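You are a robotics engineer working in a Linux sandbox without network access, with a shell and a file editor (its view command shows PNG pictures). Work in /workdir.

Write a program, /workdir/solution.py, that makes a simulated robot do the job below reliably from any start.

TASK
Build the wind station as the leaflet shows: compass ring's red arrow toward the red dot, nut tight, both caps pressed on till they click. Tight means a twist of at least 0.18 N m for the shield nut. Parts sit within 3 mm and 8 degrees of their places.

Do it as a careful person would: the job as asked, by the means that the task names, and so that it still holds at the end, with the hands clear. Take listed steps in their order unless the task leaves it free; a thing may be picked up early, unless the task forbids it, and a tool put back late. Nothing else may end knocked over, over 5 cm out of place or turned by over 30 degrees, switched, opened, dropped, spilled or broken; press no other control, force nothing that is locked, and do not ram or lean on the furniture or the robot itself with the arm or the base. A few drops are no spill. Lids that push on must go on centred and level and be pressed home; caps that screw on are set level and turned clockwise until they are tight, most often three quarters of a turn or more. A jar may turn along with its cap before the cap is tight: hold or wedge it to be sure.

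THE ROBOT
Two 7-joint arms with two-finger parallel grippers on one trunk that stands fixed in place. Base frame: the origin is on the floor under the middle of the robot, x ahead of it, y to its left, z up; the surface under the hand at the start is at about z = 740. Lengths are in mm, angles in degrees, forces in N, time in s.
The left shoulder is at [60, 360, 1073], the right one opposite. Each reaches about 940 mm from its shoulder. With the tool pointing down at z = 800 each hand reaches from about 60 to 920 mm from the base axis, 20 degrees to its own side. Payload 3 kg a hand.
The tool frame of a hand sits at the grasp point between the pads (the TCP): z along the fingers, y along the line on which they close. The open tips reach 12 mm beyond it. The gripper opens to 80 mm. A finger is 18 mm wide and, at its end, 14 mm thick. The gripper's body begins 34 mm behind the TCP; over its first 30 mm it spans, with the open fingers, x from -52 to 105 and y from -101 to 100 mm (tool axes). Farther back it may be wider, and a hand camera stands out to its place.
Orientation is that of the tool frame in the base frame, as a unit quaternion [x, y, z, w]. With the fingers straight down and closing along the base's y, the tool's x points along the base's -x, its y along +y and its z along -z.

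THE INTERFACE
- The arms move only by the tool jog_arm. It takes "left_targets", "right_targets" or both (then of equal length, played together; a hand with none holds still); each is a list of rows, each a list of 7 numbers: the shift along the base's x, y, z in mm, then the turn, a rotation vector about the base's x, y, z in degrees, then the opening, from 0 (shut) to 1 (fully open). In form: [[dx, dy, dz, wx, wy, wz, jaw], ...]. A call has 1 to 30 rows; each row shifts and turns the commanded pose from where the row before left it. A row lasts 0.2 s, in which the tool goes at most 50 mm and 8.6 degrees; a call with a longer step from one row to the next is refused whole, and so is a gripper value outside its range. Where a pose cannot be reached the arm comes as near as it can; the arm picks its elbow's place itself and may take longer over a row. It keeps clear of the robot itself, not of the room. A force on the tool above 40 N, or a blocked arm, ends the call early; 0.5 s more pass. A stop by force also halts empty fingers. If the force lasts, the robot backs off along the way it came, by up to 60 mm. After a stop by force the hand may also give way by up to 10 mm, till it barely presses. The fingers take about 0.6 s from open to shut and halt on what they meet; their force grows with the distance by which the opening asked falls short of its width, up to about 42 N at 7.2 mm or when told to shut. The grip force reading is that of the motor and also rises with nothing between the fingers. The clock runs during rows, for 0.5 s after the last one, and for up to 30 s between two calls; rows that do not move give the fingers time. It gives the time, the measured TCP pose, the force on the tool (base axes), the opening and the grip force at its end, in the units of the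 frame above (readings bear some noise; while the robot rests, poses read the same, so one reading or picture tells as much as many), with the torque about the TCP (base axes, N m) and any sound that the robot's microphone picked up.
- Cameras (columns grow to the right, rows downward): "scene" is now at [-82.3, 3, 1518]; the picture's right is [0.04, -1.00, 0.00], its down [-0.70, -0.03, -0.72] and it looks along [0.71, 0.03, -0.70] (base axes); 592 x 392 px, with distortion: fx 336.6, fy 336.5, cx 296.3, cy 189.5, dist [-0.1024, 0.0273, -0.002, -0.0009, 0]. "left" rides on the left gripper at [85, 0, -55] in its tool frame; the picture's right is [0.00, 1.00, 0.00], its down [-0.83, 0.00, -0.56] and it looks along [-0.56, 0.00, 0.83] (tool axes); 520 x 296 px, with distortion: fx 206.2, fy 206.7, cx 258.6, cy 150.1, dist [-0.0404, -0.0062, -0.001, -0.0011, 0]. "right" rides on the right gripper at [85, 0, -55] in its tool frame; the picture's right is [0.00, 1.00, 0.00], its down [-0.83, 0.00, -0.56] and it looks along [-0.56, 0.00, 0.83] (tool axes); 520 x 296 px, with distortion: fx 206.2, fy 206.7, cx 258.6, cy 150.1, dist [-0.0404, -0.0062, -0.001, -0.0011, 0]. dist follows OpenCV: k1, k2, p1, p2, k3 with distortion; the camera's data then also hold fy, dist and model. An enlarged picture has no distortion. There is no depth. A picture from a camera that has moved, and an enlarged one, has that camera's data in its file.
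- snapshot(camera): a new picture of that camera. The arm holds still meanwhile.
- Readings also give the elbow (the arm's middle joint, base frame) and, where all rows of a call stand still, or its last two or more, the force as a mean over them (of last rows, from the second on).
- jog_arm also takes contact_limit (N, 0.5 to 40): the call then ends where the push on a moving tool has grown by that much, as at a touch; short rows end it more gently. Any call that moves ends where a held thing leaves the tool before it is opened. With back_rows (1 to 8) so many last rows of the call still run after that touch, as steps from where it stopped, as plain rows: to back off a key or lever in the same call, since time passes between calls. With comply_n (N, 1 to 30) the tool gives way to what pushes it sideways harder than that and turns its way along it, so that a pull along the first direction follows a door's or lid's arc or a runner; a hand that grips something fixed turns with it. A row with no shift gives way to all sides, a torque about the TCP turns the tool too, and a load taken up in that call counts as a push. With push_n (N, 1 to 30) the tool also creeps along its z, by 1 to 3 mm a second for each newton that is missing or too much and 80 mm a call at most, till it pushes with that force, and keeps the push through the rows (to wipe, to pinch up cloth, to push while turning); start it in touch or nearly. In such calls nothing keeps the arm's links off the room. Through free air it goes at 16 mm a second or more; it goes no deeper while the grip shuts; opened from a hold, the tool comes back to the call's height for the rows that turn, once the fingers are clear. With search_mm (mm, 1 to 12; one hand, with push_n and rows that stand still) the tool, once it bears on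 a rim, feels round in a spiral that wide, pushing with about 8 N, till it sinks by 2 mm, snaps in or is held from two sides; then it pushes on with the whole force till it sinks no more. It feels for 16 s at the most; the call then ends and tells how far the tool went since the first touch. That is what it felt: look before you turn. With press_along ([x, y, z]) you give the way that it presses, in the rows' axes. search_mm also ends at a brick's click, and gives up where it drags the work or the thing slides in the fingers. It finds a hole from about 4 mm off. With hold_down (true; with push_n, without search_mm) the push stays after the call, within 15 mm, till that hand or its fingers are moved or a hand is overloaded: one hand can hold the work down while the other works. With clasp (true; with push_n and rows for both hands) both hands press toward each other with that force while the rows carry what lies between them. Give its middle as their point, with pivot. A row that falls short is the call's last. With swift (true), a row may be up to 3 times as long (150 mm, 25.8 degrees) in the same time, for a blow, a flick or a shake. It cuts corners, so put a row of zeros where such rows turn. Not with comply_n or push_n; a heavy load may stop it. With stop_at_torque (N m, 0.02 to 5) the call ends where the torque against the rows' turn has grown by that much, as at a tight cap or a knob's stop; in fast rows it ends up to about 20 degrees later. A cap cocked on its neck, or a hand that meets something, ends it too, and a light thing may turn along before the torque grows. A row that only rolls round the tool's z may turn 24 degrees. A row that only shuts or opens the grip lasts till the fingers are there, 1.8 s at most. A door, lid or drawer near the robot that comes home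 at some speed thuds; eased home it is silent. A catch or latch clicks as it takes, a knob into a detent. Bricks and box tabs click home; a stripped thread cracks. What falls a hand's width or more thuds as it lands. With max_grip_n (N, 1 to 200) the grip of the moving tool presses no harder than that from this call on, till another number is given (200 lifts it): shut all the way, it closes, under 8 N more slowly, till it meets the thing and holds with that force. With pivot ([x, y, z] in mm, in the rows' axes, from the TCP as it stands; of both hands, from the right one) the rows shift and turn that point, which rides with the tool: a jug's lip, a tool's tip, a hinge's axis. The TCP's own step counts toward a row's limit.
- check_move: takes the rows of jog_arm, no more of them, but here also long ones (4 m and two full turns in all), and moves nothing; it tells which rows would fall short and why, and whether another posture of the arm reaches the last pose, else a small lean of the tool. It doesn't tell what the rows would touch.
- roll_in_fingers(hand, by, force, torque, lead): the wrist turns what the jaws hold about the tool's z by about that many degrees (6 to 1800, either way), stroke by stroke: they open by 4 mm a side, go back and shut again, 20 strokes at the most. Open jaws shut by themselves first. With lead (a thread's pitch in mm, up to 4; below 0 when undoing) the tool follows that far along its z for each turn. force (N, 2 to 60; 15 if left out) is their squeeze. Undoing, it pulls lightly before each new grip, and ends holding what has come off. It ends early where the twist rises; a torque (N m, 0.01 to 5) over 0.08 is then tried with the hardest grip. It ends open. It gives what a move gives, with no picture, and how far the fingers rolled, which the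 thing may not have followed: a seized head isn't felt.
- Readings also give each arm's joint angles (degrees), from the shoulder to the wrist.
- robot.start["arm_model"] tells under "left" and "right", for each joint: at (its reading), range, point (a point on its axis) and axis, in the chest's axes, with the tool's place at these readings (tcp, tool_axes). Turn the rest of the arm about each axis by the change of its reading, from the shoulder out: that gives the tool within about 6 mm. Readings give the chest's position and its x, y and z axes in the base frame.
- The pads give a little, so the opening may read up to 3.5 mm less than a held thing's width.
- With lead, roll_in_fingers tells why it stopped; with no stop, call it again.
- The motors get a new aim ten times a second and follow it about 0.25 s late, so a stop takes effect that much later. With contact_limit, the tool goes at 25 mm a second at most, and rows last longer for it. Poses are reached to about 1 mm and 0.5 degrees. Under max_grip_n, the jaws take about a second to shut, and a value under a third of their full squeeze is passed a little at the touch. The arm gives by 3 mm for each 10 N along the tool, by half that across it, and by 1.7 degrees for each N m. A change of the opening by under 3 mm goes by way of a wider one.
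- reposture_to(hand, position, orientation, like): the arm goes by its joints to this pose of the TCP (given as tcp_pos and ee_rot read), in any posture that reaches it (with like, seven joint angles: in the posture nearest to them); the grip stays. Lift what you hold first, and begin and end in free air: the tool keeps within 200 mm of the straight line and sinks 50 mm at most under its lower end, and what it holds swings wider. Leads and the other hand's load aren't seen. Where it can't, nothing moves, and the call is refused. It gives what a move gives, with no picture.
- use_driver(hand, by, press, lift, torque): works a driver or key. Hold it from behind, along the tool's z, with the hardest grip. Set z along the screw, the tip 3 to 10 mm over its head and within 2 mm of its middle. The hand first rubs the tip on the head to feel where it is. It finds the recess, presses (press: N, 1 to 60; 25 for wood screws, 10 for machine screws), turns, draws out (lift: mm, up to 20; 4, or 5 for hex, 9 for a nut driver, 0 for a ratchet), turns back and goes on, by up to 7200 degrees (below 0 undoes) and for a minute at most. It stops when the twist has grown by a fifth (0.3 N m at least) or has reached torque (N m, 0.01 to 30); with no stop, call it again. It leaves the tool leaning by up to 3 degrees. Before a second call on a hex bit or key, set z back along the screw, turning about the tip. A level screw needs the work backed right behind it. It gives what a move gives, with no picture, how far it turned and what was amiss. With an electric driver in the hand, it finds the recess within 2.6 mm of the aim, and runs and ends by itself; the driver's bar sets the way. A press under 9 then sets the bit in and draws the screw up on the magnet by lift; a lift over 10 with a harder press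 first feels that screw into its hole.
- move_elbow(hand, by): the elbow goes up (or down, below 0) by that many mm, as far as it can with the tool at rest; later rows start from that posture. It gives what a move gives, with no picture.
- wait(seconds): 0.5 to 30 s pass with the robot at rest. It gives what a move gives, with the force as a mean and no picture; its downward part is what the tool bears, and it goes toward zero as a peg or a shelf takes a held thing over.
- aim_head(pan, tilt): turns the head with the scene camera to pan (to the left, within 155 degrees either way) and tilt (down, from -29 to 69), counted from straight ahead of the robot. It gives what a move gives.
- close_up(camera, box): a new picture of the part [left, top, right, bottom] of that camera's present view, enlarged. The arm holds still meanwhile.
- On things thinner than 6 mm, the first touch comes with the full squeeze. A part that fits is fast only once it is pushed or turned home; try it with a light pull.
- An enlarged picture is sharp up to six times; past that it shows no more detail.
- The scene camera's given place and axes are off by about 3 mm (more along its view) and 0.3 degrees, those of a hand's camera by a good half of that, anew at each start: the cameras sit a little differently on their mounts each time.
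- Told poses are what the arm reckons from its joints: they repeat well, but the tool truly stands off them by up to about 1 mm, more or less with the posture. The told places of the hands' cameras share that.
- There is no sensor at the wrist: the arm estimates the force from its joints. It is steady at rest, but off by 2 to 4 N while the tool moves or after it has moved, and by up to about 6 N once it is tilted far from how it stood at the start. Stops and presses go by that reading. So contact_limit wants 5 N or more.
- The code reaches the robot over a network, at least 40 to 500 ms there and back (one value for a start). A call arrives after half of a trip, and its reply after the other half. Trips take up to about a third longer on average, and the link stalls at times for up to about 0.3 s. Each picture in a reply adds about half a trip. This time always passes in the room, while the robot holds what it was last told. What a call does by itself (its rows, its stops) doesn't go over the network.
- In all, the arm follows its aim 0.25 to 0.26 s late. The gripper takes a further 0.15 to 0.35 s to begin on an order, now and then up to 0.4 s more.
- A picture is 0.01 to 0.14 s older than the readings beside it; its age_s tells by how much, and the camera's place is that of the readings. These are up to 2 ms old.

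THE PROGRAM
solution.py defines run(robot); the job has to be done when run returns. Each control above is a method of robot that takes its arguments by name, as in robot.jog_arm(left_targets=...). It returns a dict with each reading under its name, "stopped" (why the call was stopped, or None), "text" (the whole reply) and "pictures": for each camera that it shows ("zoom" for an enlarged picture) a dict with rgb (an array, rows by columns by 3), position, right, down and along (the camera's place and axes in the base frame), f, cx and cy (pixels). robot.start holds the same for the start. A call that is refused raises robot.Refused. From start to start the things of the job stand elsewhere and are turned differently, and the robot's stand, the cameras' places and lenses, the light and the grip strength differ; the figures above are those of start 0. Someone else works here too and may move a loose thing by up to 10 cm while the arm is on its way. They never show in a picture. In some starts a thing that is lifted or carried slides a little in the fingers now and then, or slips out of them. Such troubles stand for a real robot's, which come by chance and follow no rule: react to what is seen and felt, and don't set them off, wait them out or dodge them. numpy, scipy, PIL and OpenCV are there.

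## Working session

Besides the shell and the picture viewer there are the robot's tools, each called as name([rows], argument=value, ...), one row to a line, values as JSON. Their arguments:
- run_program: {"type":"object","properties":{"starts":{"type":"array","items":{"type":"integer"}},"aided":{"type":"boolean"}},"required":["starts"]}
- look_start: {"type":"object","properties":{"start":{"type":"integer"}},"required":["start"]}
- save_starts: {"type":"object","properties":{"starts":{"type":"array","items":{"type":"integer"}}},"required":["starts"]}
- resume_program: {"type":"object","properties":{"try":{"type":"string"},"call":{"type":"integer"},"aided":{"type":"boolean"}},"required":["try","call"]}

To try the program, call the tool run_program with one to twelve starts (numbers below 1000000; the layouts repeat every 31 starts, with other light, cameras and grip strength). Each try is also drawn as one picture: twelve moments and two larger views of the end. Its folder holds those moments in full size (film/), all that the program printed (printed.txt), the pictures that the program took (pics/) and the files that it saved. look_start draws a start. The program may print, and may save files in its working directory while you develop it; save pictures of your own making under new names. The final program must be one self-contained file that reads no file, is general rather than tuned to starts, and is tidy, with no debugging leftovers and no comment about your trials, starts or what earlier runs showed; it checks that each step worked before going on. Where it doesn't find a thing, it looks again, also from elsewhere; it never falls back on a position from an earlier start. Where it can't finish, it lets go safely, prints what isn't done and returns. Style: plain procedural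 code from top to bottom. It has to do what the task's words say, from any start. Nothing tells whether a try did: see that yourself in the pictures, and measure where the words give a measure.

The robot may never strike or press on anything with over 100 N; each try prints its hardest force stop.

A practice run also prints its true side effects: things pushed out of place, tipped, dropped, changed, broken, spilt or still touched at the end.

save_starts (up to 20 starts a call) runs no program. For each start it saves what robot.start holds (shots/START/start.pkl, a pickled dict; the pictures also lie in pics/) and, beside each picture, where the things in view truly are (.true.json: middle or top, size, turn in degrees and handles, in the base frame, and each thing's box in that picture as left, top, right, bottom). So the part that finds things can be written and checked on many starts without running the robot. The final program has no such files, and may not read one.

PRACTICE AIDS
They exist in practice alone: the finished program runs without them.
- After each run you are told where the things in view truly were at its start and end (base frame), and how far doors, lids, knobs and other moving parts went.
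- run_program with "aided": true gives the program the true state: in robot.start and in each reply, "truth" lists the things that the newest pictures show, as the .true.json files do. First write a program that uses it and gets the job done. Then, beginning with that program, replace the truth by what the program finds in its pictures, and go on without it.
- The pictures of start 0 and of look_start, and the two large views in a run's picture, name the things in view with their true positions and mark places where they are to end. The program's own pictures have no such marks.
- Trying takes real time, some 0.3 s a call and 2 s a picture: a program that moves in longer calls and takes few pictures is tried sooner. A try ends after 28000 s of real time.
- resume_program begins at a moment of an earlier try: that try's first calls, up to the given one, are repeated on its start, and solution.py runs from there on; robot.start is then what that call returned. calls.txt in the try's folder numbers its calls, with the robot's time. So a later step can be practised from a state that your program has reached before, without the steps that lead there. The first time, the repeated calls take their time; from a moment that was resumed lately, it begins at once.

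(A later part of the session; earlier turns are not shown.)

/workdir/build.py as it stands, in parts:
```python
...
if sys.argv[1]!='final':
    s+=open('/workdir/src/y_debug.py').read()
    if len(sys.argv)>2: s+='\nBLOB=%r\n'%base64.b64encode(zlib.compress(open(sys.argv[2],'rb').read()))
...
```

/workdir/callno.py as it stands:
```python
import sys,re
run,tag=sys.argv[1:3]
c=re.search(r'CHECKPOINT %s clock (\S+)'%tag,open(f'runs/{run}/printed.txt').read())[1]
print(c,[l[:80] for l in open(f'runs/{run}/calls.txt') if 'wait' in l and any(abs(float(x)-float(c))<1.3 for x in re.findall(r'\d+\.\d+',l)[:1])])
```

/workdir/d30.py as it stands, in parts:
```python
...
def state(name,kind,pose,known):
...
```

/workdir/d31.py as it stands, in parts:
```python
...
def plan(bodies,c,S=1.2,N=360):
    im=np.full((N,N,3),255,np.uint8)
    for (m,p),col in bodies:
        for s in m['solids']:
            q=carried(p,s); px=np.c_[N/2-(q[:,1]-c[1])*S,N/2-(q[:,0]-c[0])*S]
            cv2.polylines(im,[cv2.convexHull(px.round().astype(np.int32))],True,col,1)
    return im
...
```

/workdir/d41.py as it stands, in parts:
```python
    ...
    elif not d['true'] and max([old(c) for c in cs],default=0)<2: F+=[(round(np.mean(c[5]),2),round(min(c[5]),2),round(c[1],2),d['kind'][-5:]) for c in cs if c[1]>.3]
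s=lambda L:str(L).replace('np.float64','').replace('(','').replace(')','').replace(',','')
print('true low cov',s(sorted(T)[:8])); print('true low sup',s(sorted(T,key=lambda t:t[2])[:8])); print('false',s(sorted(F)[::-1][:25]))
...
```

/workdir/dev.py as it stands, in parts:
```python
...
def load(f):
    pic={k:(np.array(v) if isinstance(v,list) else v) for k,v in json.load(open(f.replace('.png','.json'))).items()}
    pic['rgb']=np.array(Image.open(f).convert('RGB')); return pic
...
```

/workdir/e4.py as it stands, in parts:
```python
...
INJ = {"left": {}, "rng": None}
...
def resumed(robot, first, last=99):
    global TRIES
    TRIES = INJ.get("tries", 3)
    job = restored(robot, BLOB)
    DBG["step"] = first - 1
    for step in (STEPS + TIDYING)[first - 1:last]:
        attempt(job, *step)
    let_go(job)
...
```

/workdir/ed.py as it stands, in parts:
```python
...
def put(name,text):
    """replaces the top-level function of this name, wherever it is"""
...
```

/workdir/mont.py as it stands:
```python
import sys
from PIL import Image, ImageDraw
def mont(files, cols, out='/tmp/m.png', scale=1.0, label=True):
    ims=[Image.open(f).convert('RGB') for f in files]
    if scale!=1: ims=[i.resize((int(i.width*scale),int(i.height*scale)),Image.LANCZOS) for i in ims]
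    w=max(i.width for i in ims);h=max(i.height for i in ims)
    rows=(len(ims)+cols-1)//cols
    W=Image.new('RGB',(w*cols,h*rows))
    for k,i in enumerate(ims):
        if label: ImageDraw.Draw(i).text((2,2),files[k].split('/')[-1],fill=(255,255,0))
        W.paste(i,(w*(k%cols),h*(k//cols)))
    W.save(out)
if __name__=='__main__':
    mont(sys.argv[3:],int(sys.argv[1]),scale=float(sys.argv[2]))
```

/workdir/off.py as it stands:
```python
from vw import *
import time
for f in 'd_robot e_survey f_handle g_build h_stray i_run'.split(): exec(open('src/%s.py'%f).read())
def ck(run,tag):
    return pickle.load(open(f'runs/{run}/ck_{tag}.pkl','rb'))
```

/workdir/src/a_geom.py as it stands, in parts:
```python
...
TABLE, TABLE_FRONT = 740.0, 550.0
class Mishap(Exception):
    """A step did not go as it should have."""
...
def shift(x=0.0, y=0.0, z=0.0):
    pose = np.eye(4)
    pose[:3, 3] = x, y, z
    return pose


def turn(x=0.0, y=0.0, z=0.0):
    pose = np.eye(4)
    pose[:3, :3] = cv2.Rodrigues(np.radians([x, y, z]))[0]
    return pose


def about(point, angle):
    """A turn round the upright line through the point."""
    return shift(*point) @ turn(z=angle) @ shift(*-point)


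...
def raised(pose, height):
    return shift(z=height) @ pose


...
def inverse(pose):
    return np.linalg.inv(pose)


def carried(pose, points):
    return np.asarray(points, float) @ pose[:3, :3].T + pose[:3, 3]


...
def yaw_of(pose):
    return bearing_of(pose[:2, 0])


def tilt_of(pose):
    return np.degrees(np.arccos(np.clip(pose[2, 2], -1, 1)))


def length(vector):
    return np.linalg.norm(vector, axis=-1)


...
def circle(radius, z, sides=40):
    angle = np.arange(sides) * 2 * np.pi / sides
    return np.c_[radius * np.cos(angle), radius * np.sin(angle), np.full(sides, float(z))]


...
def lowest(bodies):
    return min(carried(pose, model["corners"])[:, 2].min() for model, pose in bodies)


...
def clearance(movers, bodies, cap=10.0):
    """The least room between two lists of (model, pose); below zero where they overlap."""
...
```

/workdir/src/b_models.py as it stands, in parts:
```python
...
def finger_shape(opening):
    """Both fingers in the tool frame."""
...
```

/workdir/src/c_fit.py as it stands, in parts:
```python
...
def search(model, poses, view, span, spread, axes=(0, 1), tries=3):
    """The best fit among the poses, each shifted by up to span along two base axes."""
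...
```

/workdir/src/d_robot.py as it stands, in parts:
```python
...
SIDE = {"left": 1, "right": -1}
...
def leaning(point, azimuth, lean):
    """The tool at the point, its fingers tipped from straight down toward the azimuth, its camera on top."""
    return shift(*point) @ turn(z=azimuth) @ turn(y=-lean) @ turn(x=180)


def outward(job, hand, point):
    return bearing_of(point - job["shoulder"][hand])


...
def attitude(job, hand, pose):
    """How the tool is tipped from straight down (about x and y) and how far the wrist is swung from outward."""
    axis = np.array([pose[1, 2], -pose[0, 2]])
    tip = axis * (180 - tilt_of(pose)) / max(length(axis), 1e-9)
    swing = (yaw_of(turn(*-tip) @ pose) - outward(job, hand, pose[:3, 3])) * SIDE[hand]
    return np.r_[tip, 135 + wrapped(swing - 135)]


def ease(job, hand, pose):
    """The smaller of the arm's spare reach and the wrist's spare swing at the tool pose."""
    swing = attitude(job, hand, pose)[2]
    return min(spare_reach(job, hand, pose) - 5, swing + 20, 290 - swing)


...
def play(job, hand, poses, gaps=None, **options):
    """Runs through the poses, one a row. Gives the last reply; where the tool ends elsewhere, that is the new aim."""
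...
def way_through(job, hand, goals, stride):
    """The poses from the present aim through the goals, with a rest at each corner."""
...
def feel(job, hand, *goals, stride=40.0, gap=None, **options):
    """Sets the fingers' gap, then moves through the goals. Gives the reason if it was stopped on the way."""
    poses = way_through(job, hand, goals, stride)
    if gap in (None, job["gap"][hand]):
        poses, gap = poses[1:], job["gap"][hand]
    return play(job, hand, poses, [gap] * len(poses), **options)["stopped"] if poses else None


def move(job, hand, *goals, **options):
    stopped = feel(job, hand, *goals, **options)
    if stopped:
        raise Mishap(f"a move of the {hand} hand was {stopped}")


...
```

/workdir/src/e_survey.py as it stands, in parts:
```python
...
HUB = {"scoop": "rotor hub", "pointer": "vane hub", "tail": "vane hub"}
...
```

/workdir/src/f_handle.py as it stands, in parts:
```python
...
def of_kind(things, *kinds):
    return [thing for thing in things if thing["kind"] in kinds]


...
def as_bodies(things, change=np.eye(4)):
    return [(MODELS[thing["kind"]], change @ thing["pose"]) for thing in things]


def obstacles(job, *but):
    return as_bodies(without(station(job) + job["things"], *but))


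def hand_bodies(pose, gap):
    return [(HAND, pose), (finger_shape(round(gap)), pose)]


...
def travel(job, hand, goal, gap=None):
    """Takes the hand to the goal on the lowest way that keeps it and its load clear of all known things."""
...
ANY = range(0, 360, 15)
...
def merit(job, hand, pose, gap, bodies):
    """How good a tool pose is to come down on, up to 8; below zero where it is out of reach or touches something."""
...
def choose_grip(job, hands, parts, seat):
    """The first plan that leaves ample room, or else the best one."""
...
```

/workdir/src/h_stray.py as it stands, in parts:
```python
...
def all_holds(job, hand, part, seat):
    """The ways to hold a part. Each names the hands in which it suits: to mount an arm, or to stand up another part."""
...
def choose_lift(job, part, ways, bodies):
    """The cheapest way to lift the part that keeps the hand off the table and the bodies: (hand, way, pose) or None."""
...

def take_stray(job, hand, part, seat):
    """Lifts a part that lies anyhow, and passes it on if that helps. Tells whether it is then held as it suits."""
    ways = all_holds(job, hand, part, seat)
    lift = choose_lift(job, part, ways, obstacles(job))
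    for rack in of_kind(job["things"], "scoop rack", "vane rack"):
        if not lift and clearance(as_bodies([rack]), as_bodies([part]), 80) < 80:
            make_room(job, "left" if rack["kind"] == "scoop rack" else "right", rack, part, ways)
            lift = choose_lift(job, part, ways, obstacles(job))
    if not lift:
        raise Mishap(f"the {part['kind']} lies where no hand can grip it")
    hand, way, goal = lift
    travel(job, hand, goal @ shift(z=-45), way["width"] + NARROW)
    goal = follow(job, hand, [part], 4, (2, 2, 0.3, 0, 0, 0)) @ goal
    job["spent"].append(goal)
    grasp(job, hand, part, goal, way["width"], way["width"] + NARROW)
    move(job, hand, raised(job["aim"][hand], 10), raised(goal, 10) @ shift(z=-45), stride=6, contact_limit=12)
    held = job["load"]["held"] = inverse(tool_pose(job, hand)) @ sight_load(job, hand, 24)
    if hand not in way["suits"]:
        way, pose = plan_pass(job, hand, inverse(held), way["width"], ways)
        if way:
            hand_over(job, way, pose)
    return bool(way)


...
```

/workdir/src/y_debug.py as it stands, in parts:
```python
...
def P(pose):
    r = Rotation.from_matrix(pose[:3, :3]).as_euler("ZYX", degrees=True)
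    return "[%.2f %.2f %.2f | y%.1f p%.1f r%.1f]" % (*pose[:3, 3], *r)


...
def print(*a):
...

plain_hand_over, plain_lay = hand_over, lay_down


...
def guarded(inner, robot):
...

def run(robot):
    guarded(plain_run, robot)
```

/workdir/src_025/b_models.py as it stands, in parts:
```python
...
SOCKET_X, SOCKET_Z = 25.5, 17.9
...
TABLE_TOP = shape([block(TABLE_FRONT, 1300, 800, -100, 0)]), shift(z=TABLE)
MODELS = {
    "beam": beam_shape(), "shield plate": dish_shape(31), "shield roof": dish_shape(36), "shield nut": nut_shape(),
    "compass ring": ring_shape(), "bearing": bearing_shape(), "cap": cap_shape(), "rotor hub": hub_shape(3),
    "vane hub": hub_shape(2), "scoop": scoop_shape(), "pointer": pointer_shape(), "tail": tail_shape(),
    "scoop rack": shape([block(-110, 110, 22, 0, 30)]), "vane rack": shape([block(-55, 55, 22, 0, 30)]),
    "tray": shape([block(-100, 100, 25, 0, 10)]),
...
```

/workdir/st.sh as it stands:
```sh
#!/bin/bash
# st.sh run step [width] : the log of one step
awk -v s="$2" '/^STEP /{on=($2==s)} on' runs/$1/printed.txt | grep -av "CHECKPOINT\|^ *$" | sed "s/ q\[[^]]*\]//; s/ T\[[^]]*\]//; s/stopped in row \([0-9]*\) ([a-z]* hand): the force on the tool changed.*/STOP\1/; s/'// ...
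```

```bash
cd /workdir; ./st.sh 026_start126 20 170 | grep -v "jog\|wai" | sed -n 1,70p
```

```text
STEP 20 mount [right,tail]
DRAG [928.41 -346.93 740.00 | y-3.0 p0.0 r0.0] [928.41 -346.93 740.00 | y-3.0 p0.0 r0.0] [808.58 -340.63 740.00 | y-3.0 p0.0 r0.0] 15 35
960.6 l [479.8,500.0,979.9] F[1.5,-3.3,1.2] w79.6 g0  
963.8 r [887.3,-344.3,850.8] F[-1.7,1.9,1.0] w79.4 g0  
FIT 141 vane rack 0.56 [933.41 -350.38 740.00 | y-2.9 p0.0 r0.0] d=[5.0,-3.4,0.0,0.0,0.0,0.2] none
966.2 r [892.1,-347.7,816.3] F[-1.2,1.4,1.7] w46.5 g0  
968.4 r [892.1,-348.1,781.3] F[-1.1,0.9,1.7] w46.5 g0 {cl9} 
972.6 r [767.2,-338.0,781.5] F[0.0,2.2,1.0] w33.1 g5  
975.0 r [767.9,-337.8,851.6] F[-0.7,1.6,0.2] w47.1 g0  
FIT 142 vane rack 0.62 [809.50 -340.84 740.00 | y-3.1 p0.0 r0.0] d=[0.9,-0.2,0.0,0.0,0.0,-0.0] none
977.7 r [838.4,-341.1,836.5] F[-2.2,0.8,-1.6] w80.0 g0  
FIT 143 tail 0.78 [839.31 -342.52 770.26 | y-93.5 p2.7 r0.0] d=[0.6,0.2,-0.0,0.0,-0.0,-3.3] none
PLAN right tail [839.37 -341.51 786.25 | y-93.5 p-21.0 r180.0] w 12.8 grip [-1.77 0.00 15.92 | y0.0 p-23.7 r180.0]
981.8 r [839.2,-340.8,786.8] F[-1.1,2.1,-0.4] w27.2 g0 {cl9} 
983.1 r [839.5,-340.7,787.1] F[-1.0,2.5,1.5] w12.0 g37  
984.7 r [839.7,-341.0,812.1] F[-1.6,2.2,0.5] w12.0 g37  
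988.6 r [839.7,-199.5,888.3] F[0.2,1.8,1.3] w0.0 g28  stopped in row 15 (right hand): the held thing left the tool; the commanded
>> heard: thud
Trouble with the tail: a move of the right hand was stopped in row 15 (right hand): the held thing left the tool; the commanded pose is now the measured one
991.8 r [840.0,-199.2,929.8] F[-1.0,2.8,1.1] w14.1 g0 {max_grip_n: 200} 
995.2 r [480.3,-499.7,979.7] F[-0.5,1.7,1.0] w14.1 g0  
1001.4 l [760.6,101.0,909.8] F[3.0,-2.0,1.9] w79.6 g0  
FIT 144 rotor hub 0.74 [831.28 101.04 811.30 | y111.2 p0.0 r0.0] d=[-0.4,-0.0,0.0,0.0,0.0,0.1] none
1010.0 l [479.6,500.2,979.7] F[1.7,-0.8,-0.4] w79.6 g0  
1014.2 r [758.5,-168.3,909.5] F[-1.5,2.6,1.2] w80.0 g0  
FIT 145 vane hub 0.85 [828.42 -169.16 811.30 | y14.1 p0.0 r0.0] d=[-0.1,-0.2,0.0,0.0,0.0,-0.1] none
STOCK 146 2 [(tray,[627.0,-4.0],0.0),(scoop rack,[707.0,265.0],0.0)]
STOCK 147 1 [(vane rack,[805.0,-338.0],0.0)]
STOCK 148 2 [(pointer,[776.0,-337.0],0.0),(tail,[819.0,-229.0],0.0)]
SPOTS tail [[840.0,-234.0]]
1023.7 r [731.3,-251.7,909.8] F[-0.7,2.7,3.1] w80.0 g0  
1025.6 r [793.1,-129.6,909.5] F[-1.4,2.6,1.9] w80.0 g0  
1027.8 r [827.5,-347.2,909.6] F[-0.3,1.8,0.4] w80.0 g0  
LOCATE tail [840.0,-234.0,754.0] ([838.33 -233.89 754.41 | y-11.9 p13.2 r0.0],13)
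FIT 149 tail 0.00 [838.33 -233.89 754.41 | y-11.9 p13.2 r0.0] d=[-1.7,0.1,0.4,1.4,13.2,-11.8] none
FIT 150 tail 0.00 [838.33 -233.89 754.41 | y-11.9 p13.2 r0.0] d=[-1.7,0.1,0.4,1.4,13.2,-11.8] none
FIT 151 tail 0.00 [838.33 -233.89 754.41 | y-11.9 p13.2 r0.0] d=[-1.7,0.1,0.4,1.4,13.2,-11.8] none
LIFT none
LIFT none
LIFT none
Trouble with the tail: the tail lies where no hand can grip it
1041.6 r [827.9,-346.8,929.8] F[-0.9,2.9,0.7] w80.0 g0 {max_grip_n: 200} 
1044.9 r [480.4,-500.1,979.8] F[0.2,1.5,0.5] w80.0 g0  
1050.8 l [761.1,100.7,909.5] F[1.3,-2.7,1.7] w79.6 g0  
FIT 152 rotor hub 0.74 [831.01 101.26 811.30 | y-8.7 p0.0 r0.0] d=[-0.3,-0.1,0.0,0.0,0.0,0.1] none
1058.4 l [480.2,500.1,980.0] F[1.5,-2.0,0.1] w79.6 g0  
1062.6 r [759.0,-169.6,910.6] F[-1.3,2.4,0.9] w80.0 g0  
FIT 153 vane hub 0.77 [828.66 -169.23 811.30 | y14.2 p0.0 r0.0] d=[0.1,-0.3,0.0,0.0,0.0,0.1] none
STOCK 154 2 [(tray,[627.0,-5.0],0.0),(scoop rack,[707.0,265.0],0.0)]
STOCK 155 1 [(vane rack,[805.0,-338.0],0.0)]
STOCK 156 2 [(pointer,[776.0,-336.0],0.0),(tail,[819.0,-229.0],0.0)]
SPOTS tail [[840.0,-234.0]]
1070.8 r [731.9,-251.9,910.4] F[-1.3,1.3,1.3] w80.0 g0  
1072.6 r [793.5,-130.3,910.6] F[-2.0,2.4,1.6] w80.0 g0  
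1075.6 r [829.2,-347.0,910.4] F[-1.3,1.6,1.4] w80.0 g0  
LOCATE tail [840.0,-234.0,754.0] ([838.43 -233.93 754.29 | y-11.9 p13.4 r0.0],13)
FIT 157 tail 0.00 [838.43 -233.93 754.29 | y-11.9 p13.4 r0.0] d=[-1.6,0.1,0.3,1.4,13.4,-11.9] none
FIT 158 tail 0.00 [838.43 -233.93 754.29 | y-11.9 p13.4 r0.0] d=[-1.6,0.1,0.3,1.4,13.4,-11.9] none
FIT 159 tail 0.00 [838.43 -233.93 754.29 | y-11.9 p13.4 r0.0] d=[-1.6,0.1,0.3,1.4,13.4,-11.9] none
LIFT none
LIFT none
LIFT none
Trouble with the tail: the tail lies where no hand can grip it
1085.6 r [829.0,-347.0,929.7] F[-1.8,2.6,1.9] w80.0 g0 {max_grip_n: 200} 
1088.8 r [479.5,-499.6,979.3] F[-0.4,0.8,0.0] w80.0 g0  
1094.3 l [761.3,101.2,909.9] F[1.0,-1.9,2.2] w79.6 g0  
FIT 160 rotor hub 0.74 [831.12 101.24 811.30 | y111.3 p0.0 r0.0] d=[-0.3,-0.1,0.0,0.0,0.0,0.1] none
1101.6 l [480.3,500.4,980.3] F[1.7,-1.2,-0.4] w79.6 g0  
1105.8 r [758.1,-169.5,909.6] F[-0.4,2.0,2.0] w80.0 g0  
FIT 161 vane hub 0.81 [828.56 -169.38 811.30 | y14.3 p0.0 r0.0] d=[-0.0,-0.2,0.0,0.0,0.0,0.1] none
```

```bash
cd /workdir; python3 mont.py 3 1 runs/026_start126/f149.jpg runs/026_start126/f150.jpg runs/026_start126/f151.jpg runs/026_start126/f145.jpg; ls runs/026_start126/film | head -20; ls runs/026_start126/*.png runs/*126*.png 2>/dev/null
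```

```text
00_0s.png
01_53s.png
02_92s.png
03_135s.png
04_214s.png
05_300s.png
06_465s.png
07_642s.png
08_836s.png
09_982s.png
10_1155s.png
11_1326s.png
runs/026_start126/film.png
```

View /tmp/m.png

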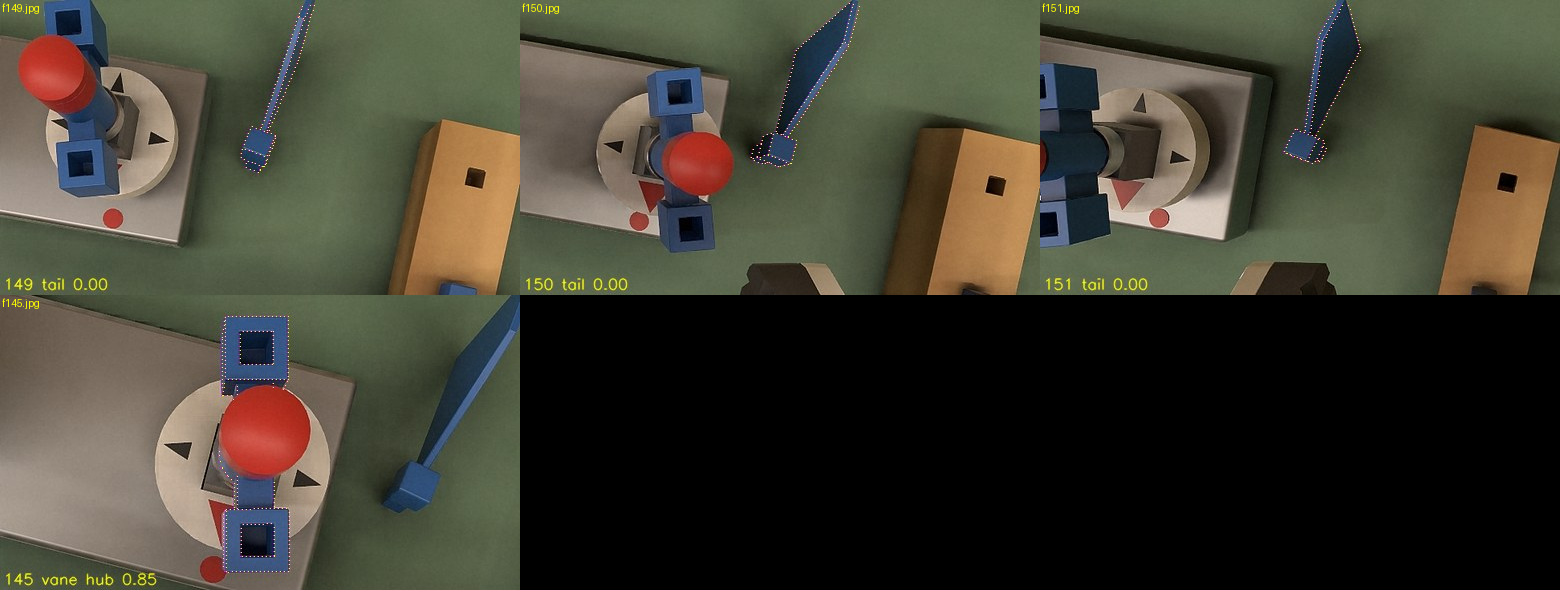

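```bash
cd /workdir; cp -r src src_026; cat ed.py; cat > /tmp/p1.py <<'EOF'
import sys; sys.path.insert(0,'/workdir')
from ed import *
s=open('src/h_stray.py').read()
new='''def plan_shove(job, part):
    """The push with the shut fingers that brings a part best into the open: the hand, its first and its last pose."""
    body, bodies, pushes = as_bodies([part]), obstacles(job, part), []
    middle = carried(part["pose"], MODELS[part["kind"]]["skin"].mean(0))
    for line in circle(1, 0, 24):
        for way in range(10, 141, 10):
            room = clearance(as_bodies([part], shift(*way * line + [0, 0, 3])), bodies, 60)
            if room < -1 or middle[0] + way * line[0] < TABLE_FRONT + 90:
                break
            pushes += [(room - max(middle[0] + way * line[0] - 740, 0) / 2 - way / 10, line, way)] * (way > 30)
    for _, line, way in sorted(pushes, key=lambda push: -push[0]):
        for lean, hand, roll in itertools.product((10, 20, 30, 40), SIDE, (0, 90, 45, 135, 270)):
            tool = leaning(middle, outward(job, hand, middle), lean) @ turn(z=-roll * SIDE[hand])
            tool = raised(tool, lowest(body) + 2.5 - lowest(hand_bodies(tool, 1)))
            while clearance(hand_bodies(tool, 1), body) < 3:
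                tool = shift(*-3 * line) @ tool
            if all(merit(job, hand, shift(*step * line) @ tool, 1, bodies) > 2 for step in range(0, way + 1, 10)):
                return hand, tool, shift(*way * line) @ tool
    raise Mishap(f"the {part['kind']} lies where no hand can get at it")


def shove(job, part):
    hand, first, last = plan_shove(job, part)
    travel(job, hand, raised(first, 40), 1)
    move(job, hand, first, last, stride=5, contact_limit=7)


'''
s=s.replace('def take_stray(',new+'def take_stray(')
s=s.replace('''    if not lift:
        raise Mishap(f"the {part['kind']} lies where no hand can grip it")
''','''    if not lift:
        shove(job, part)
        raise Mishap(f"the {part['kind']} had to be pushed to where a hand can grip it")
''')
open('src/h_stray.py','w').write(s)
EOF
python3 /tmp/p1.py
cat > d43.py <<'EOF'
from d30 import *
def try_shove(job,hand,part,seat):
    ways=all_holds(job,hand,part,seat)
    if choose_lift(job,part,ways,obstacles(job)): return None
    o=''; rng=np.random.default_rng(0)
    for k in range(3):
        t=time.time()
        try: h,a,b=plan_shove(job,part)
        except Mishap: return o+' NO SHOVE %.0fs'%(time.time()-t)
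        d=(b-a)[:3,3]; o+=' | %s %s lean%.0f sw%.0f %.0fs'%(h[0],d[:2].round().tolist(),180-tilt_of(a),attitude(job,h,a)[2],time.time()-t)
        part['pose']=shift(*d)@part['pose']; p0=part['pose']; m=carried(p0,MODELS[part['kind']]['middle']); ok=''
        for ang in (-30,30,0):
            part['pose']=about(m,ang)@p0; ok+='Y' if choose_lift(job,part,ways,obstacles(job)) else 'n'
        o+=' '+ok
        if ok[-1]=='Y': break
    return o
def one2(a):
    name,kind,pose,known=a; job,hand,part,seat=state(*a)
    o='%s %s %s t%.0f: '%(name,kind[-6:],pose[:3,3].astype(int).tolist(),tilt_of(pose))
    if tilt_of(pose)<7 and choose_grip(job,list(SIDE),[part],seat)['merit']>=1: return None
    r=try_shove(job,hand,part,seat)
    return r and o+r
if __name__=='__main__':
    job=ck('026_start126','t5'); part=of_kind(job['things'],'tail')[0]; hub=of_kind(job['mounted'],'vane hub')[0]
    print('126',try_shove(job,'right',part,hub['pose']@shift(SOCKET_X,0,SOCKET_Z)),flush=True)
    D=[a for a in pickle.load(open('located.pkl','rb')) if a[2] is not None and (len(sys.argv)<2 or any(x in a[1] or x==a[0] for x in sys.argv[1:]))]
    print(len(D))
    for r in mp.Pool(2).imap(one2,D,1):
        if r: print(r,flush=True)
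EOF
time timeout 560 python3 d43.py
```

```text
import re
def sub(p,*pairs):
    p='/workdir/src/'+p; s=open(p).read()
    for a,b in zip(pairs[::2],pairs[1::2]):
        assert s.count(a)==1,(p,a,s.count(a)); s=s.replace(a,b)
    open(p,'w').write(s)
def put(name,text):
    """replaces the top-level function of this name, wherever it is"""
    import glob
    for p in sorted(glob.glob('/workdir/src/[a-x]_*.py')):
        s=open(p).read(); m=re.search(r'^def %s\(.*?(?=^\n\n\S|\Z)'%name,s,re.S|re.M)
        if m:
            t=text.strip('\n')+'\n' if text.strip() else ''
            open(p,'w').write(re.sub(r'\n{4,}','\n\n\n',s[:m.start()]+t+s[m.end():])); return
    raise KeyError(name)
126  | r [-35.0, 20.0] lean30 sw88 22s nYn | r [-39.0, 10.0] lean40 sw87 25s YYY
57
36/2 ointer [962, -230, 751] t179:  NO SHOVE 42s
40/2 ointer [878, -229, 754] t19:  NO SHOVE 26s
33/3 scoop [751, 290, 777] t86:  | l [-10.0, 39.0] lean20 sw11 23s YYY
40/3 scoop [810, 128, 777] t35:  NO SHOVE 24s
42/1 scoop [889, 158, 747] t77:  NO SHOVE 50s
42/3 scoop [928, 2, 748] t90:  NO SHOVE 47s
62/0 scoop [815, 131, 776] t36:  NO SHOVE 17s
33/0 tail [885, -190, 746] t91:  NO SHOVE 28s
36/0 tail [907, -177, 747] t90:  NO SHOVE 28s
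40/0 tail [920, -291, 746] t88:  NO SHOVE 20s
real	5m11.982s
user	9m12.117s
sys	0m0.208s
```

```bash
cd /workdir; cat > /tmp/p1.py <<'EOF'
import sys; sys.path.insert(0,'/workdir')
from ed import *
put('plan_shove','''
def plan_shove(job, part):
    """The push with the shut fingers that brings a part best into the open: the hand, its first and its last pose."""
    body, bodies, plans = as_bodies([part]), obstacles(job, part), [(-np.inf, None)]
    middle = carried(part["pose"], MODELS[part["kind"]]["skin"].mean(0))
    for line in circle(10, 0, 16):
        gains = []
        for way in np.arange(13)[:, None] * line:
            room = clearance(as_bodies([part], shift(*way + [0, 0, 3])), bodies, 60)
            if room < -4 or middle[0] + way[0] < TABLE_FRONT + 90:
                break
            gains.append(room - max(middle[0] + way[0] - 740, 0) / 2 - length(way) / 10 - 99 * (len(gains) < 3))
        for hand, aside, lean, roll in itertools.product(SIDE, (0, 30, -30, 60, -60), (15, 30, 45, 60), ANY[::3]):
            if max(gains, default=-np.inf) <= plans[-1][0]:
                break
            tool = leaning(middle, outward(job, hand, middle) + aside, lean) @ turn(z=roll)
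            tool = raised(tool, lowest(body) + 2.5 - lowest(hand_bodies(tool, 1)[1:]))
            while ease(job, hand, tool) > 2 and clearance(hand_bodies(tool, 1), body) < 3:
                tool = shift(*-0.3 * line) @ tool
            for step, gain in enumerate(gains):
                if merit(job, hand, shift(*step * line) @ tool, 1, bodies + [TABLE_TOP]) < 1.5:
                    break
                plans += [(gain, (hand, tool, shift(*step * line) @ tool))] * bool(gain > plans[-1][0] and step > 2)
    if not plans[-1][1]:
        raise Mishap(f"the {part['kind']} lies where no hand can get at it")
    return plans[-1][1]
''')
EOF
python3 /tmp/p1.py; sed -i 's/^    D=\[a for a in pickle.load(open(.located.pkl.,.rb.)) if a\[2\] is not None and (len(sys.argv)<2.*/    D=[a for a in pickle.load(open("located.pkl","rb")) if a[2] is not None and a[0] in "36\/2 40\/2 33\/3 40\/3 42\/1 42\/3 62\/0 33\/0 36\/0 40\/0".split() and a[1] in HUB]/' d43.py; time timeout 560 python3 d43.py
```

```text
126  | r [-55.0, -23.0] lean15 sw91 4s YYY
10
36/2 ointer [962, -230, 751] t179:  NO SHOVE 2s
40/2 ointer [878, -229, 754] t19:  NO SHOVE 12s
33/3 scoop [751, 290, 777] t86:  | l [0.0, 30.0] lean15 sw11 20s YYY
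40/3 scoop [810, 128, 777] t35:  NO SHOVE 28s
42/1 scoop [889, 158, 747] t77:  NO SHOVE 8s
42/3 scoop [928, 2, 748] t90:  NO SHOVE 2s
62/0 scoop [815, 131, 776] t36:  NO SHOVE 27s
33/0 tail [885, -190, 746] t91:  NO SHOVE 9s
36/0 tail [907, -177, 747] t90:  NO SHOVE 2s
40/0 tail [920, -291, 746] t88:  NO SHOVE 7s
real	1m29.668s
user	2m46.233s
sys	0m0.135s
```

```bash
cd /workdir; cat > d44.py <<'EOF'
from d30 import *
def one2(a):
    name,kind,pose,known=a; job,hand,part,seat=state(*a)
    o='%s %s %s t%.0f yaw%.0f: '%(name,kind[-6:],pose[:3,3].astype(int).tolist(),tilt_of(pose),yaw_of(pose))
    B=job['beam']['pose']; o+='in beam %s '%carried(inverse(B),pose[:3,3]).round().tolist()
    bodies=obstacles(job,part); res=[]
    for solid in MODELS[kind]['solids']:
        pts=carried(pose,solid); p=np.r_[pts.mean(0)[:2],pts[:,2].max()]
        best=(-99,)
        for hand, aside, lean, roll in itertools.product(SIDE, (0, 30, -30, 60, -60), (15, 30, 45, 60), ANY[::3]):
            tool=leaning(p,outward(job,hand,p)+aside,lean)@turn(z=roll)@shift(z=-12)
            tool=raised(tool,p[2]-lowest(hand_bodies(tool,1)[1:]))
            m=merit(job,hand,tool,1,bodies+[TABLE_TOP])
            best=max(best,(round(m,1),hand[0],aside,lean,roll))
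        res.append((p.round().tolist(),best))
    return o+'\n   '+'\n   '.join(map(str,res))
if __name__=='__main__':
    D=[a for a in pickle.load(open("located.pkl","rb")) if a[2] is not None and a[0] in "36/2 40/2 33/3 40/3 42/1 42/3 62/0 33/0 36/0 40/0".split() and a[1] in HUB]
    for r in mp.Pool(2).imap(one2,D,1): print(r.replace('np.float64',''),flush=True)
    from collections import Counter
    print(Counter(a[1] for a in pickle.load(open("located.pkl","rb"))))
EOF
time python3 d44.py
```

```text
36/2 ointer [962, -230, 751] t179 yaw106: in beam [202.0, 130.0, 12.0] 
   ([962.0, -231.0, 751.0], ((-10.2), 'r', 0, 45, 270))
   ([962.0, -231.0, 764.0], ((-7.3), 'r', 0, 45, 270))
   ([958.0, -216.0, 749.0], ((-9.4), 'r', 0, 45, 270))
   ([952.0, -197.0, 751.0], ((-7.2), 'r', 0, 45, 270))
40/2 ointer [878, -229, 754] t19 yaw-3: in beam [201.0, 49.0, 14.0] 
   ([881.0, -230.0, 767.0], ((5.3), 'r', 0, 30, 90))
   ([877.0, -230.0, 756.0], ((4.5), 'r', 30, 15, 90))
   ([895.0, -230.0, 760.0], ((-0.9), 'r', 30, 45, 315))
   ([914.0, -231.0, 757.0], ((2.2), 'r', 0, 30, 90))
33/3 scoop [751, 290, 777] t86 yaw101: in beam [-321.0, -78.0, 38.0] 
   ([746.0, 290.0, 787.0], ((8.0), 'l', 0, 45, 0))
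   ([758.0, 291.0, 783.0], ((8.0), 'l', 0, 45, 0))
   ([744.0, 301.0, 780.0], ((8.0), 'l', 0, 60, 0))
   ([739.0, 333.0, 772.0], ((8.0), 'l', 0, 60, 0))
40/3 scoop [810, 128, 777] t35 yaw2: in beam [-157.0, -20.0, 37.0] 
   ([811.0, 125.0, 790.0], ((3.9), 'l', -60, 60, 225))
   ([810.0, 132.0, 780.0], ((7.2), 'l', -30, 45, 225))
   ([825.0, 126.0, 785.0], ((0.6), 'l', -30, 60, 315))
   ([857.0, 119.0, 799.0], ((-3.3), 'l', -30, 45, 45))
42/1 scoop [889, 158, 747] t77 yaw-54: in beam [-187.0, 59.0, 8.0] 
   ([885.0, 156.0, 758.0], ((-0.6), 'l', -30, 30, 45))
   ([895.0, 162.0, 753.0], ((3.7), 'l', -30, 30, 45))
   ([893.0, 145.0, 758.0], ((1.8), 'l', -30, 30, 45))
   ([910.0, 117.0, 768.0], ((-0.4), 'l', 0, 30, 90))
42/3 scoop [928, 2, 748] t90 yaw112: in beam [-31.0, 98.0, 8.0] 
   ([933.0, 5.0, 756.0], ((-30.4), 'l', 30, 60, 90))
   ([922.0, 0.0, 753.0], ((-25.2), 'l', 30, 60, 90))
   ([928.0, 18.0, 757.0], ((-23.8), 'l', 30, 60, 90))
   ([915.0, 48.0, 767.0], ((-5.8), 'l', 0, 45, 90))
62/0 scoop [815, 131, 776] t36 yaw-12: in beam [-160.0, -15.0, 36.0] 
   ([815.0, 128.0, 789.0], ((4.5), 'l', -30, 60, 225))
   ([816.0, 135.0, 779.0], ((6.0), 'l', -30, 45, 180))
   ([829.0, 125.0, 784.0], ((-0.2), 'l', -60, 45, 180))
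   ([858.0, 110.0, 798.0], ((-2.2), 'l', -60, 45, 180))
33/0 tail [885, -190, 746] t91 yaw-11: in beam [160.0, 55.0, 7.0] 
   ([886.0, -185.0, 753.0], ((-0.2), 'r', 0, 15, 270))
   ([884.0, -197.0, 751.0], ((-1.9), 'r', 30, 15, 315))
   ([927.0, -177.0, 748.0], ((-0.3), 'r', 30, 45, 180))
36/0 tail [907, -177, 747] t90 yaw-21: in beam [149.0, 75.0, 8.0] 
   ([909.0, -172.0, 754.0], ((-0.0), 'r', 30, 30, 315))
   ([905.0, -184.0, 752.0], ((-6.2), 'r', 30, 30, 270))
   ([950.0, -172.0, 748.0], ((-9.8), 'r', 0, 45, 270))
40/0 tail [920, -291, 746] t88 yaw101: in beam [262.0, 90.0, 7.0] 
   ([926.0, -290.0, 754.0], ((1.5), 'r', 30, 30, 45))
   ([914.0, -292.0, 751.0], ((-2.0), 'r', 30, 30, 225))
   ([933.0, -250.0, 748.0], ((-0.4), 'r', 0, 30, 270))
Counter({'scoop': 11, 'bearing': 6, 'cap': 6, 'rotor hub': 6, 'shield roof': 6, 'vane hub': 6, 'compass ring': 5, 'pointer': 5, 'shield plate': 5, 'tail': 4})
real	0m7.497s
user	0m13.697s
sys	0m0.121s
```

```bash
cd /workdir; cat > /tmp/p1.py <<'EOF'
import sys; sys.path.insert(0,'/workdir')
from ed import *
open('shove_side.txt','w').write(re.search(r'^def plan_shove\(.*?(?=^def take_stray)',open('src/h_stray.py').read(),re.S|re.M).group(0))
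put('plan_shove','''
def touches_on(job, part, bodies):
    """The hands and free tool poses at which the shut fingertips bear on top of a part."""
    solids, fingers = MODELS[part["kind"]]["solids"], finger_shape(0)
    for solid, hand, aside, lean, roll in itertools.product(solids, SIDE, (0, 30, -30, 60, -60), (15, 30, 45), ANY[::3]):
        spot = carried(part["pose"], solid.mean(0))
        tool = leaning([0, 0, 0], outward(job, hand, spot) + aside, lean) @ turn(z=roll)
        tips = carried(tool, fingers["corners"])
        tool = shift(*spot - tips[tips[:, 2] < tips[:, 2].min() + 0.5].mean(0)) @ tool
        while ease(job, hand, tool) > 2 and clearance([(fingers, tool)], as_bodies([part])) < 0:
            tool = raised(tool, 1)
        if merit(job, hand, tool, 0, bodies) > 2:
            yield hand, tool


def plan_shove(job, part):
    """The way to draw a part best into the open with a fingertip: the hand, its first and its last pose."""
    bodies, plans = obstacles(job, part), [(-np.inf, None)]
    touches, x = list(touches_on(job, part, bodies)), carried(part["pose"], MODELS[part["kind"]]["middle"])[0]
    for line in circle(1, 0, 16):
        going = touches
        for way in np.arange(10, 121, 10)[:, None] * line:
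            room = clearance(as_bodies([part], shift(*way + [0, 0, 3])), bodies, 60)
            going = [(hand, tool) for hand, tool in going if room > -4 and merit(job, hand, shift(*way) @ tool, 0, bodies) > 2]
            if going and length(way) > 25 and x + way[0] > TABLE_FRONT + 90:
                plans.append((room - max(x + way[0] - 740, 0) / 2 - length(way) / 10, (*going[0], shift(*way) @ going[0][1])))
    if len(plans) == 1:
        raise Mishap(f"the {part['kind']} lies where no hand can get at it")
    return max(plans, key=lambda plan: plan[0])[1]
''')
put('shove','''
def shove(job, part):
    hand, first, last = plan_shove(job, part)
    travel(job, hand, raised(first, 30), 0.1)
    feel(job, hand, raised(first, 2), stride=5, contact_limit=6)
    play(job, hand, way_through(job, hand, [shift(*(last - first)[:3, 3]) @ job["aim"][hand]], 5), push_n=4, press_along=[0, 0, -1])
''')
EOF
python3 /tmp/p1.py;  time timeout 560 python3 d43.py; python3 callno.py 026_start126 t5; grep -n "CHECKPOINT t" runs/026_start126/printed.txt
```

```text
126  | r [-120.0, 0.0] lean45 sw270 15s YYY
10
36/2 ointer [962, -230, 751] t179:  NO SHOVE 1s
40/2 ointer [878, -229, 754] t19:  | r [-120.0, 0.0] lean30 sw90 4s YYY
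33/3 scoop [751, 290, 777] t86:  | l [-46.0, 111.0] lean15 sw0 46s YYY
40/3 scoop [810, 128, 777] t35:  | l [-71.0, 71.0] lean45 sw135 4s YYY
42/1 scoop [889, 158, 747] t77:  | l [0.0, 50.0] lean30 sw285 2s nnn | l [-120.0, 0.0] lean30 sw120 3s YYY
42/3 scoop [928, 2, 748] t90:  NO SHOVE 0s
62/0 scoop [815, 131, 776] t36:  | l [11.0, 28.0] lean45 sw150 2s YYY
33/0 tail [885, -190, 746] t91:  NO SHOVE 1s
36/0 tail [907, -177, 747] t90:  NO SHOVE 0s
40/0 tail [920, -291, 746] t88:  NO SHOVE 1s
1040.3 ['506 1040.3 s wait\n']
112:CHECKPOINT t1 clock 143.8
326:CHECKPOINT t2 clock 540.8
439:CHECKPOINT t3 clock 707.8
617:CHECKPOINT t4 clock 989.8
641:CHECKPOINT t5 clock 1040.3
665:CHECKPOINT t6 clock 1084.4
689:CHECKPOINT t7 clock 1131.6
714:CHECKPOINT t8 clock 1181.8
738:CHECKPOINT t9 clock 1231.0
762:CHECKPOINT t10 clock 1281.5
real	1m27.800s
user	2m32.057s
sys	0m0.184s
```

```bash
cd /workdir; python3 - <<'EOF'
import re
s=open('e4.py').read()
s=s[:s.index('def run(robot):')]+'''def run(robot):
    INJ.update(left={}, rng=np.random.default_rng(3), least=7, tries=5)
    guarded(lambda r: resumed(r, 20, 20), robot)
'''
open('e4.py','w').write(s)
s=open('src/y_debug.py').read()
s=s.replace('''plain_hand_over, plain_lay = hand_over, lay_down
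''','''plain_hand_over, plain_lay, plain_shove = hand_over, lay_down, plan_shove


def plan_shove(job, part):
    r = plain_shove(job, part)
    print("SHOVE", r[0], P(r[1]), P(r[2]))
    return r
''')
open('src/y_debug.py','w').write(s)
EOF
python3 build.py e4.py runs/026_start126/ck_t5.pkl
```

```text
2177 lines
```

resume_program(try="026_start126", call=506, aided=true)

```text
start 126: the program ran to its end; ended at 1215 s after 71 calls; force stops 0; side effects: none; picture: runs/027_start126/film.png
truly, at the start (base frame, mm): spindle bearing middle [622.0, 71.0, 753.0], turned -84.0 degrees; spindle bearing middle [628.0, 21.0, 753.0], turned -84.0 degrees; rotor hub middle [673.0, 156.0, 752.0], turned -75.0 degrees; wind scoop middle [637.0, 278.0, 775.0], turned 105.0 degrees; wind scoop middle [709.0, 298.0, 775.0], turned 105.0 degrees; wind scoop middle [781.0, 318.0, 775.0], turned 105.0 degrees; compass ring middle [638.0, -157.0, 745.0], turned -82.0 degrees; vane hub middle [619.0, -336.0, 752.0], turned -120.0 degrees; vane tail middle [962.0, -385.0, 785.0], turned -93.0 degrees; vane pointer middle [903.0, -370.0, 768.0], turned -93.0 degrees; shield plate middle [725.0, 48.0, 751.0], turned -92.0 degrees; shield plate middle [730.0, -40.0, 751.0], turned -95.0 degrees; shield plate middle [733.0, -175.0, 751.0], turned -85.0 degrees; shield roof middle [807.0, -294.0, 751.0], turned -89.0 degrees; spindle cap middle [633.0, -29.0, 758.0], turned -84.0 degrees; spindle cap middle [638.0, -79.0, 758.0], turned -84.0 degrees
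truly, at the end (base frame, mm): spindle bearing middle [831.0, 101.0, 809.0], turned -81.0 degrees; spindle bearing middle [829.0, -169.0, 809.0], turned -39.0 degrees; rotor hub middle [836.0, 100.0, 825.0], turned -9.0 degrees; wind scoop middle [886.0, 86.0, 836.0], turned -9.0 degrees; wind scoop middle [817.0, 156.0, 836.0], turned 111.0 degrees; wind scoop middle [791.0, 61.0, 836.0], turned -129.0 degrees; compass ring middle [829.0, -169.0, 783.0], turned 89.0 degrees; vane hub middle [829.0, -169.0, 825.0], turned 15.0 degrees; vane tail middle [886.0, -154.0, 844.0], turned 15.0 degrees; vane pointer middle [670.0, -354.0, 768.0], turned -93.0 degrees; shield plate middle [831.0, -34.0, 812.0], turned -107.0 degrees; shield plate middle [830.0, -34.0, 794.0], turned -94.0 degrees; shield plate middle [830.0, -35.0, 776.0], turned -86.0 degrees; shield roof middle [831.0, -34.0, 830.0], turned -75.0 degrees; spindle cap middle [832.0, 101.0, 846.0], turned -69.0 degrees; spindle cap middle [829.0, -169.0, 846.0], turned -64.0 degrees
 1.7] T[-0.16, -0.12, 0.02] w79.8 g0 q[-15, -10, -3, 145, -1, 45, -128] {'seconds': 0.5} 
CHECKPOINT end clock 1215.0



































































































































































































































































































































































































































































































































































































































































































































































































































































































































































































































































































































































































































































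
























































































































































































































































































































































































































































































































































































































































































































































































































































































































































































































































































































 TROUBLES [(20, 'the tail had to be pushed to where a hand can grip it')] step 20
```

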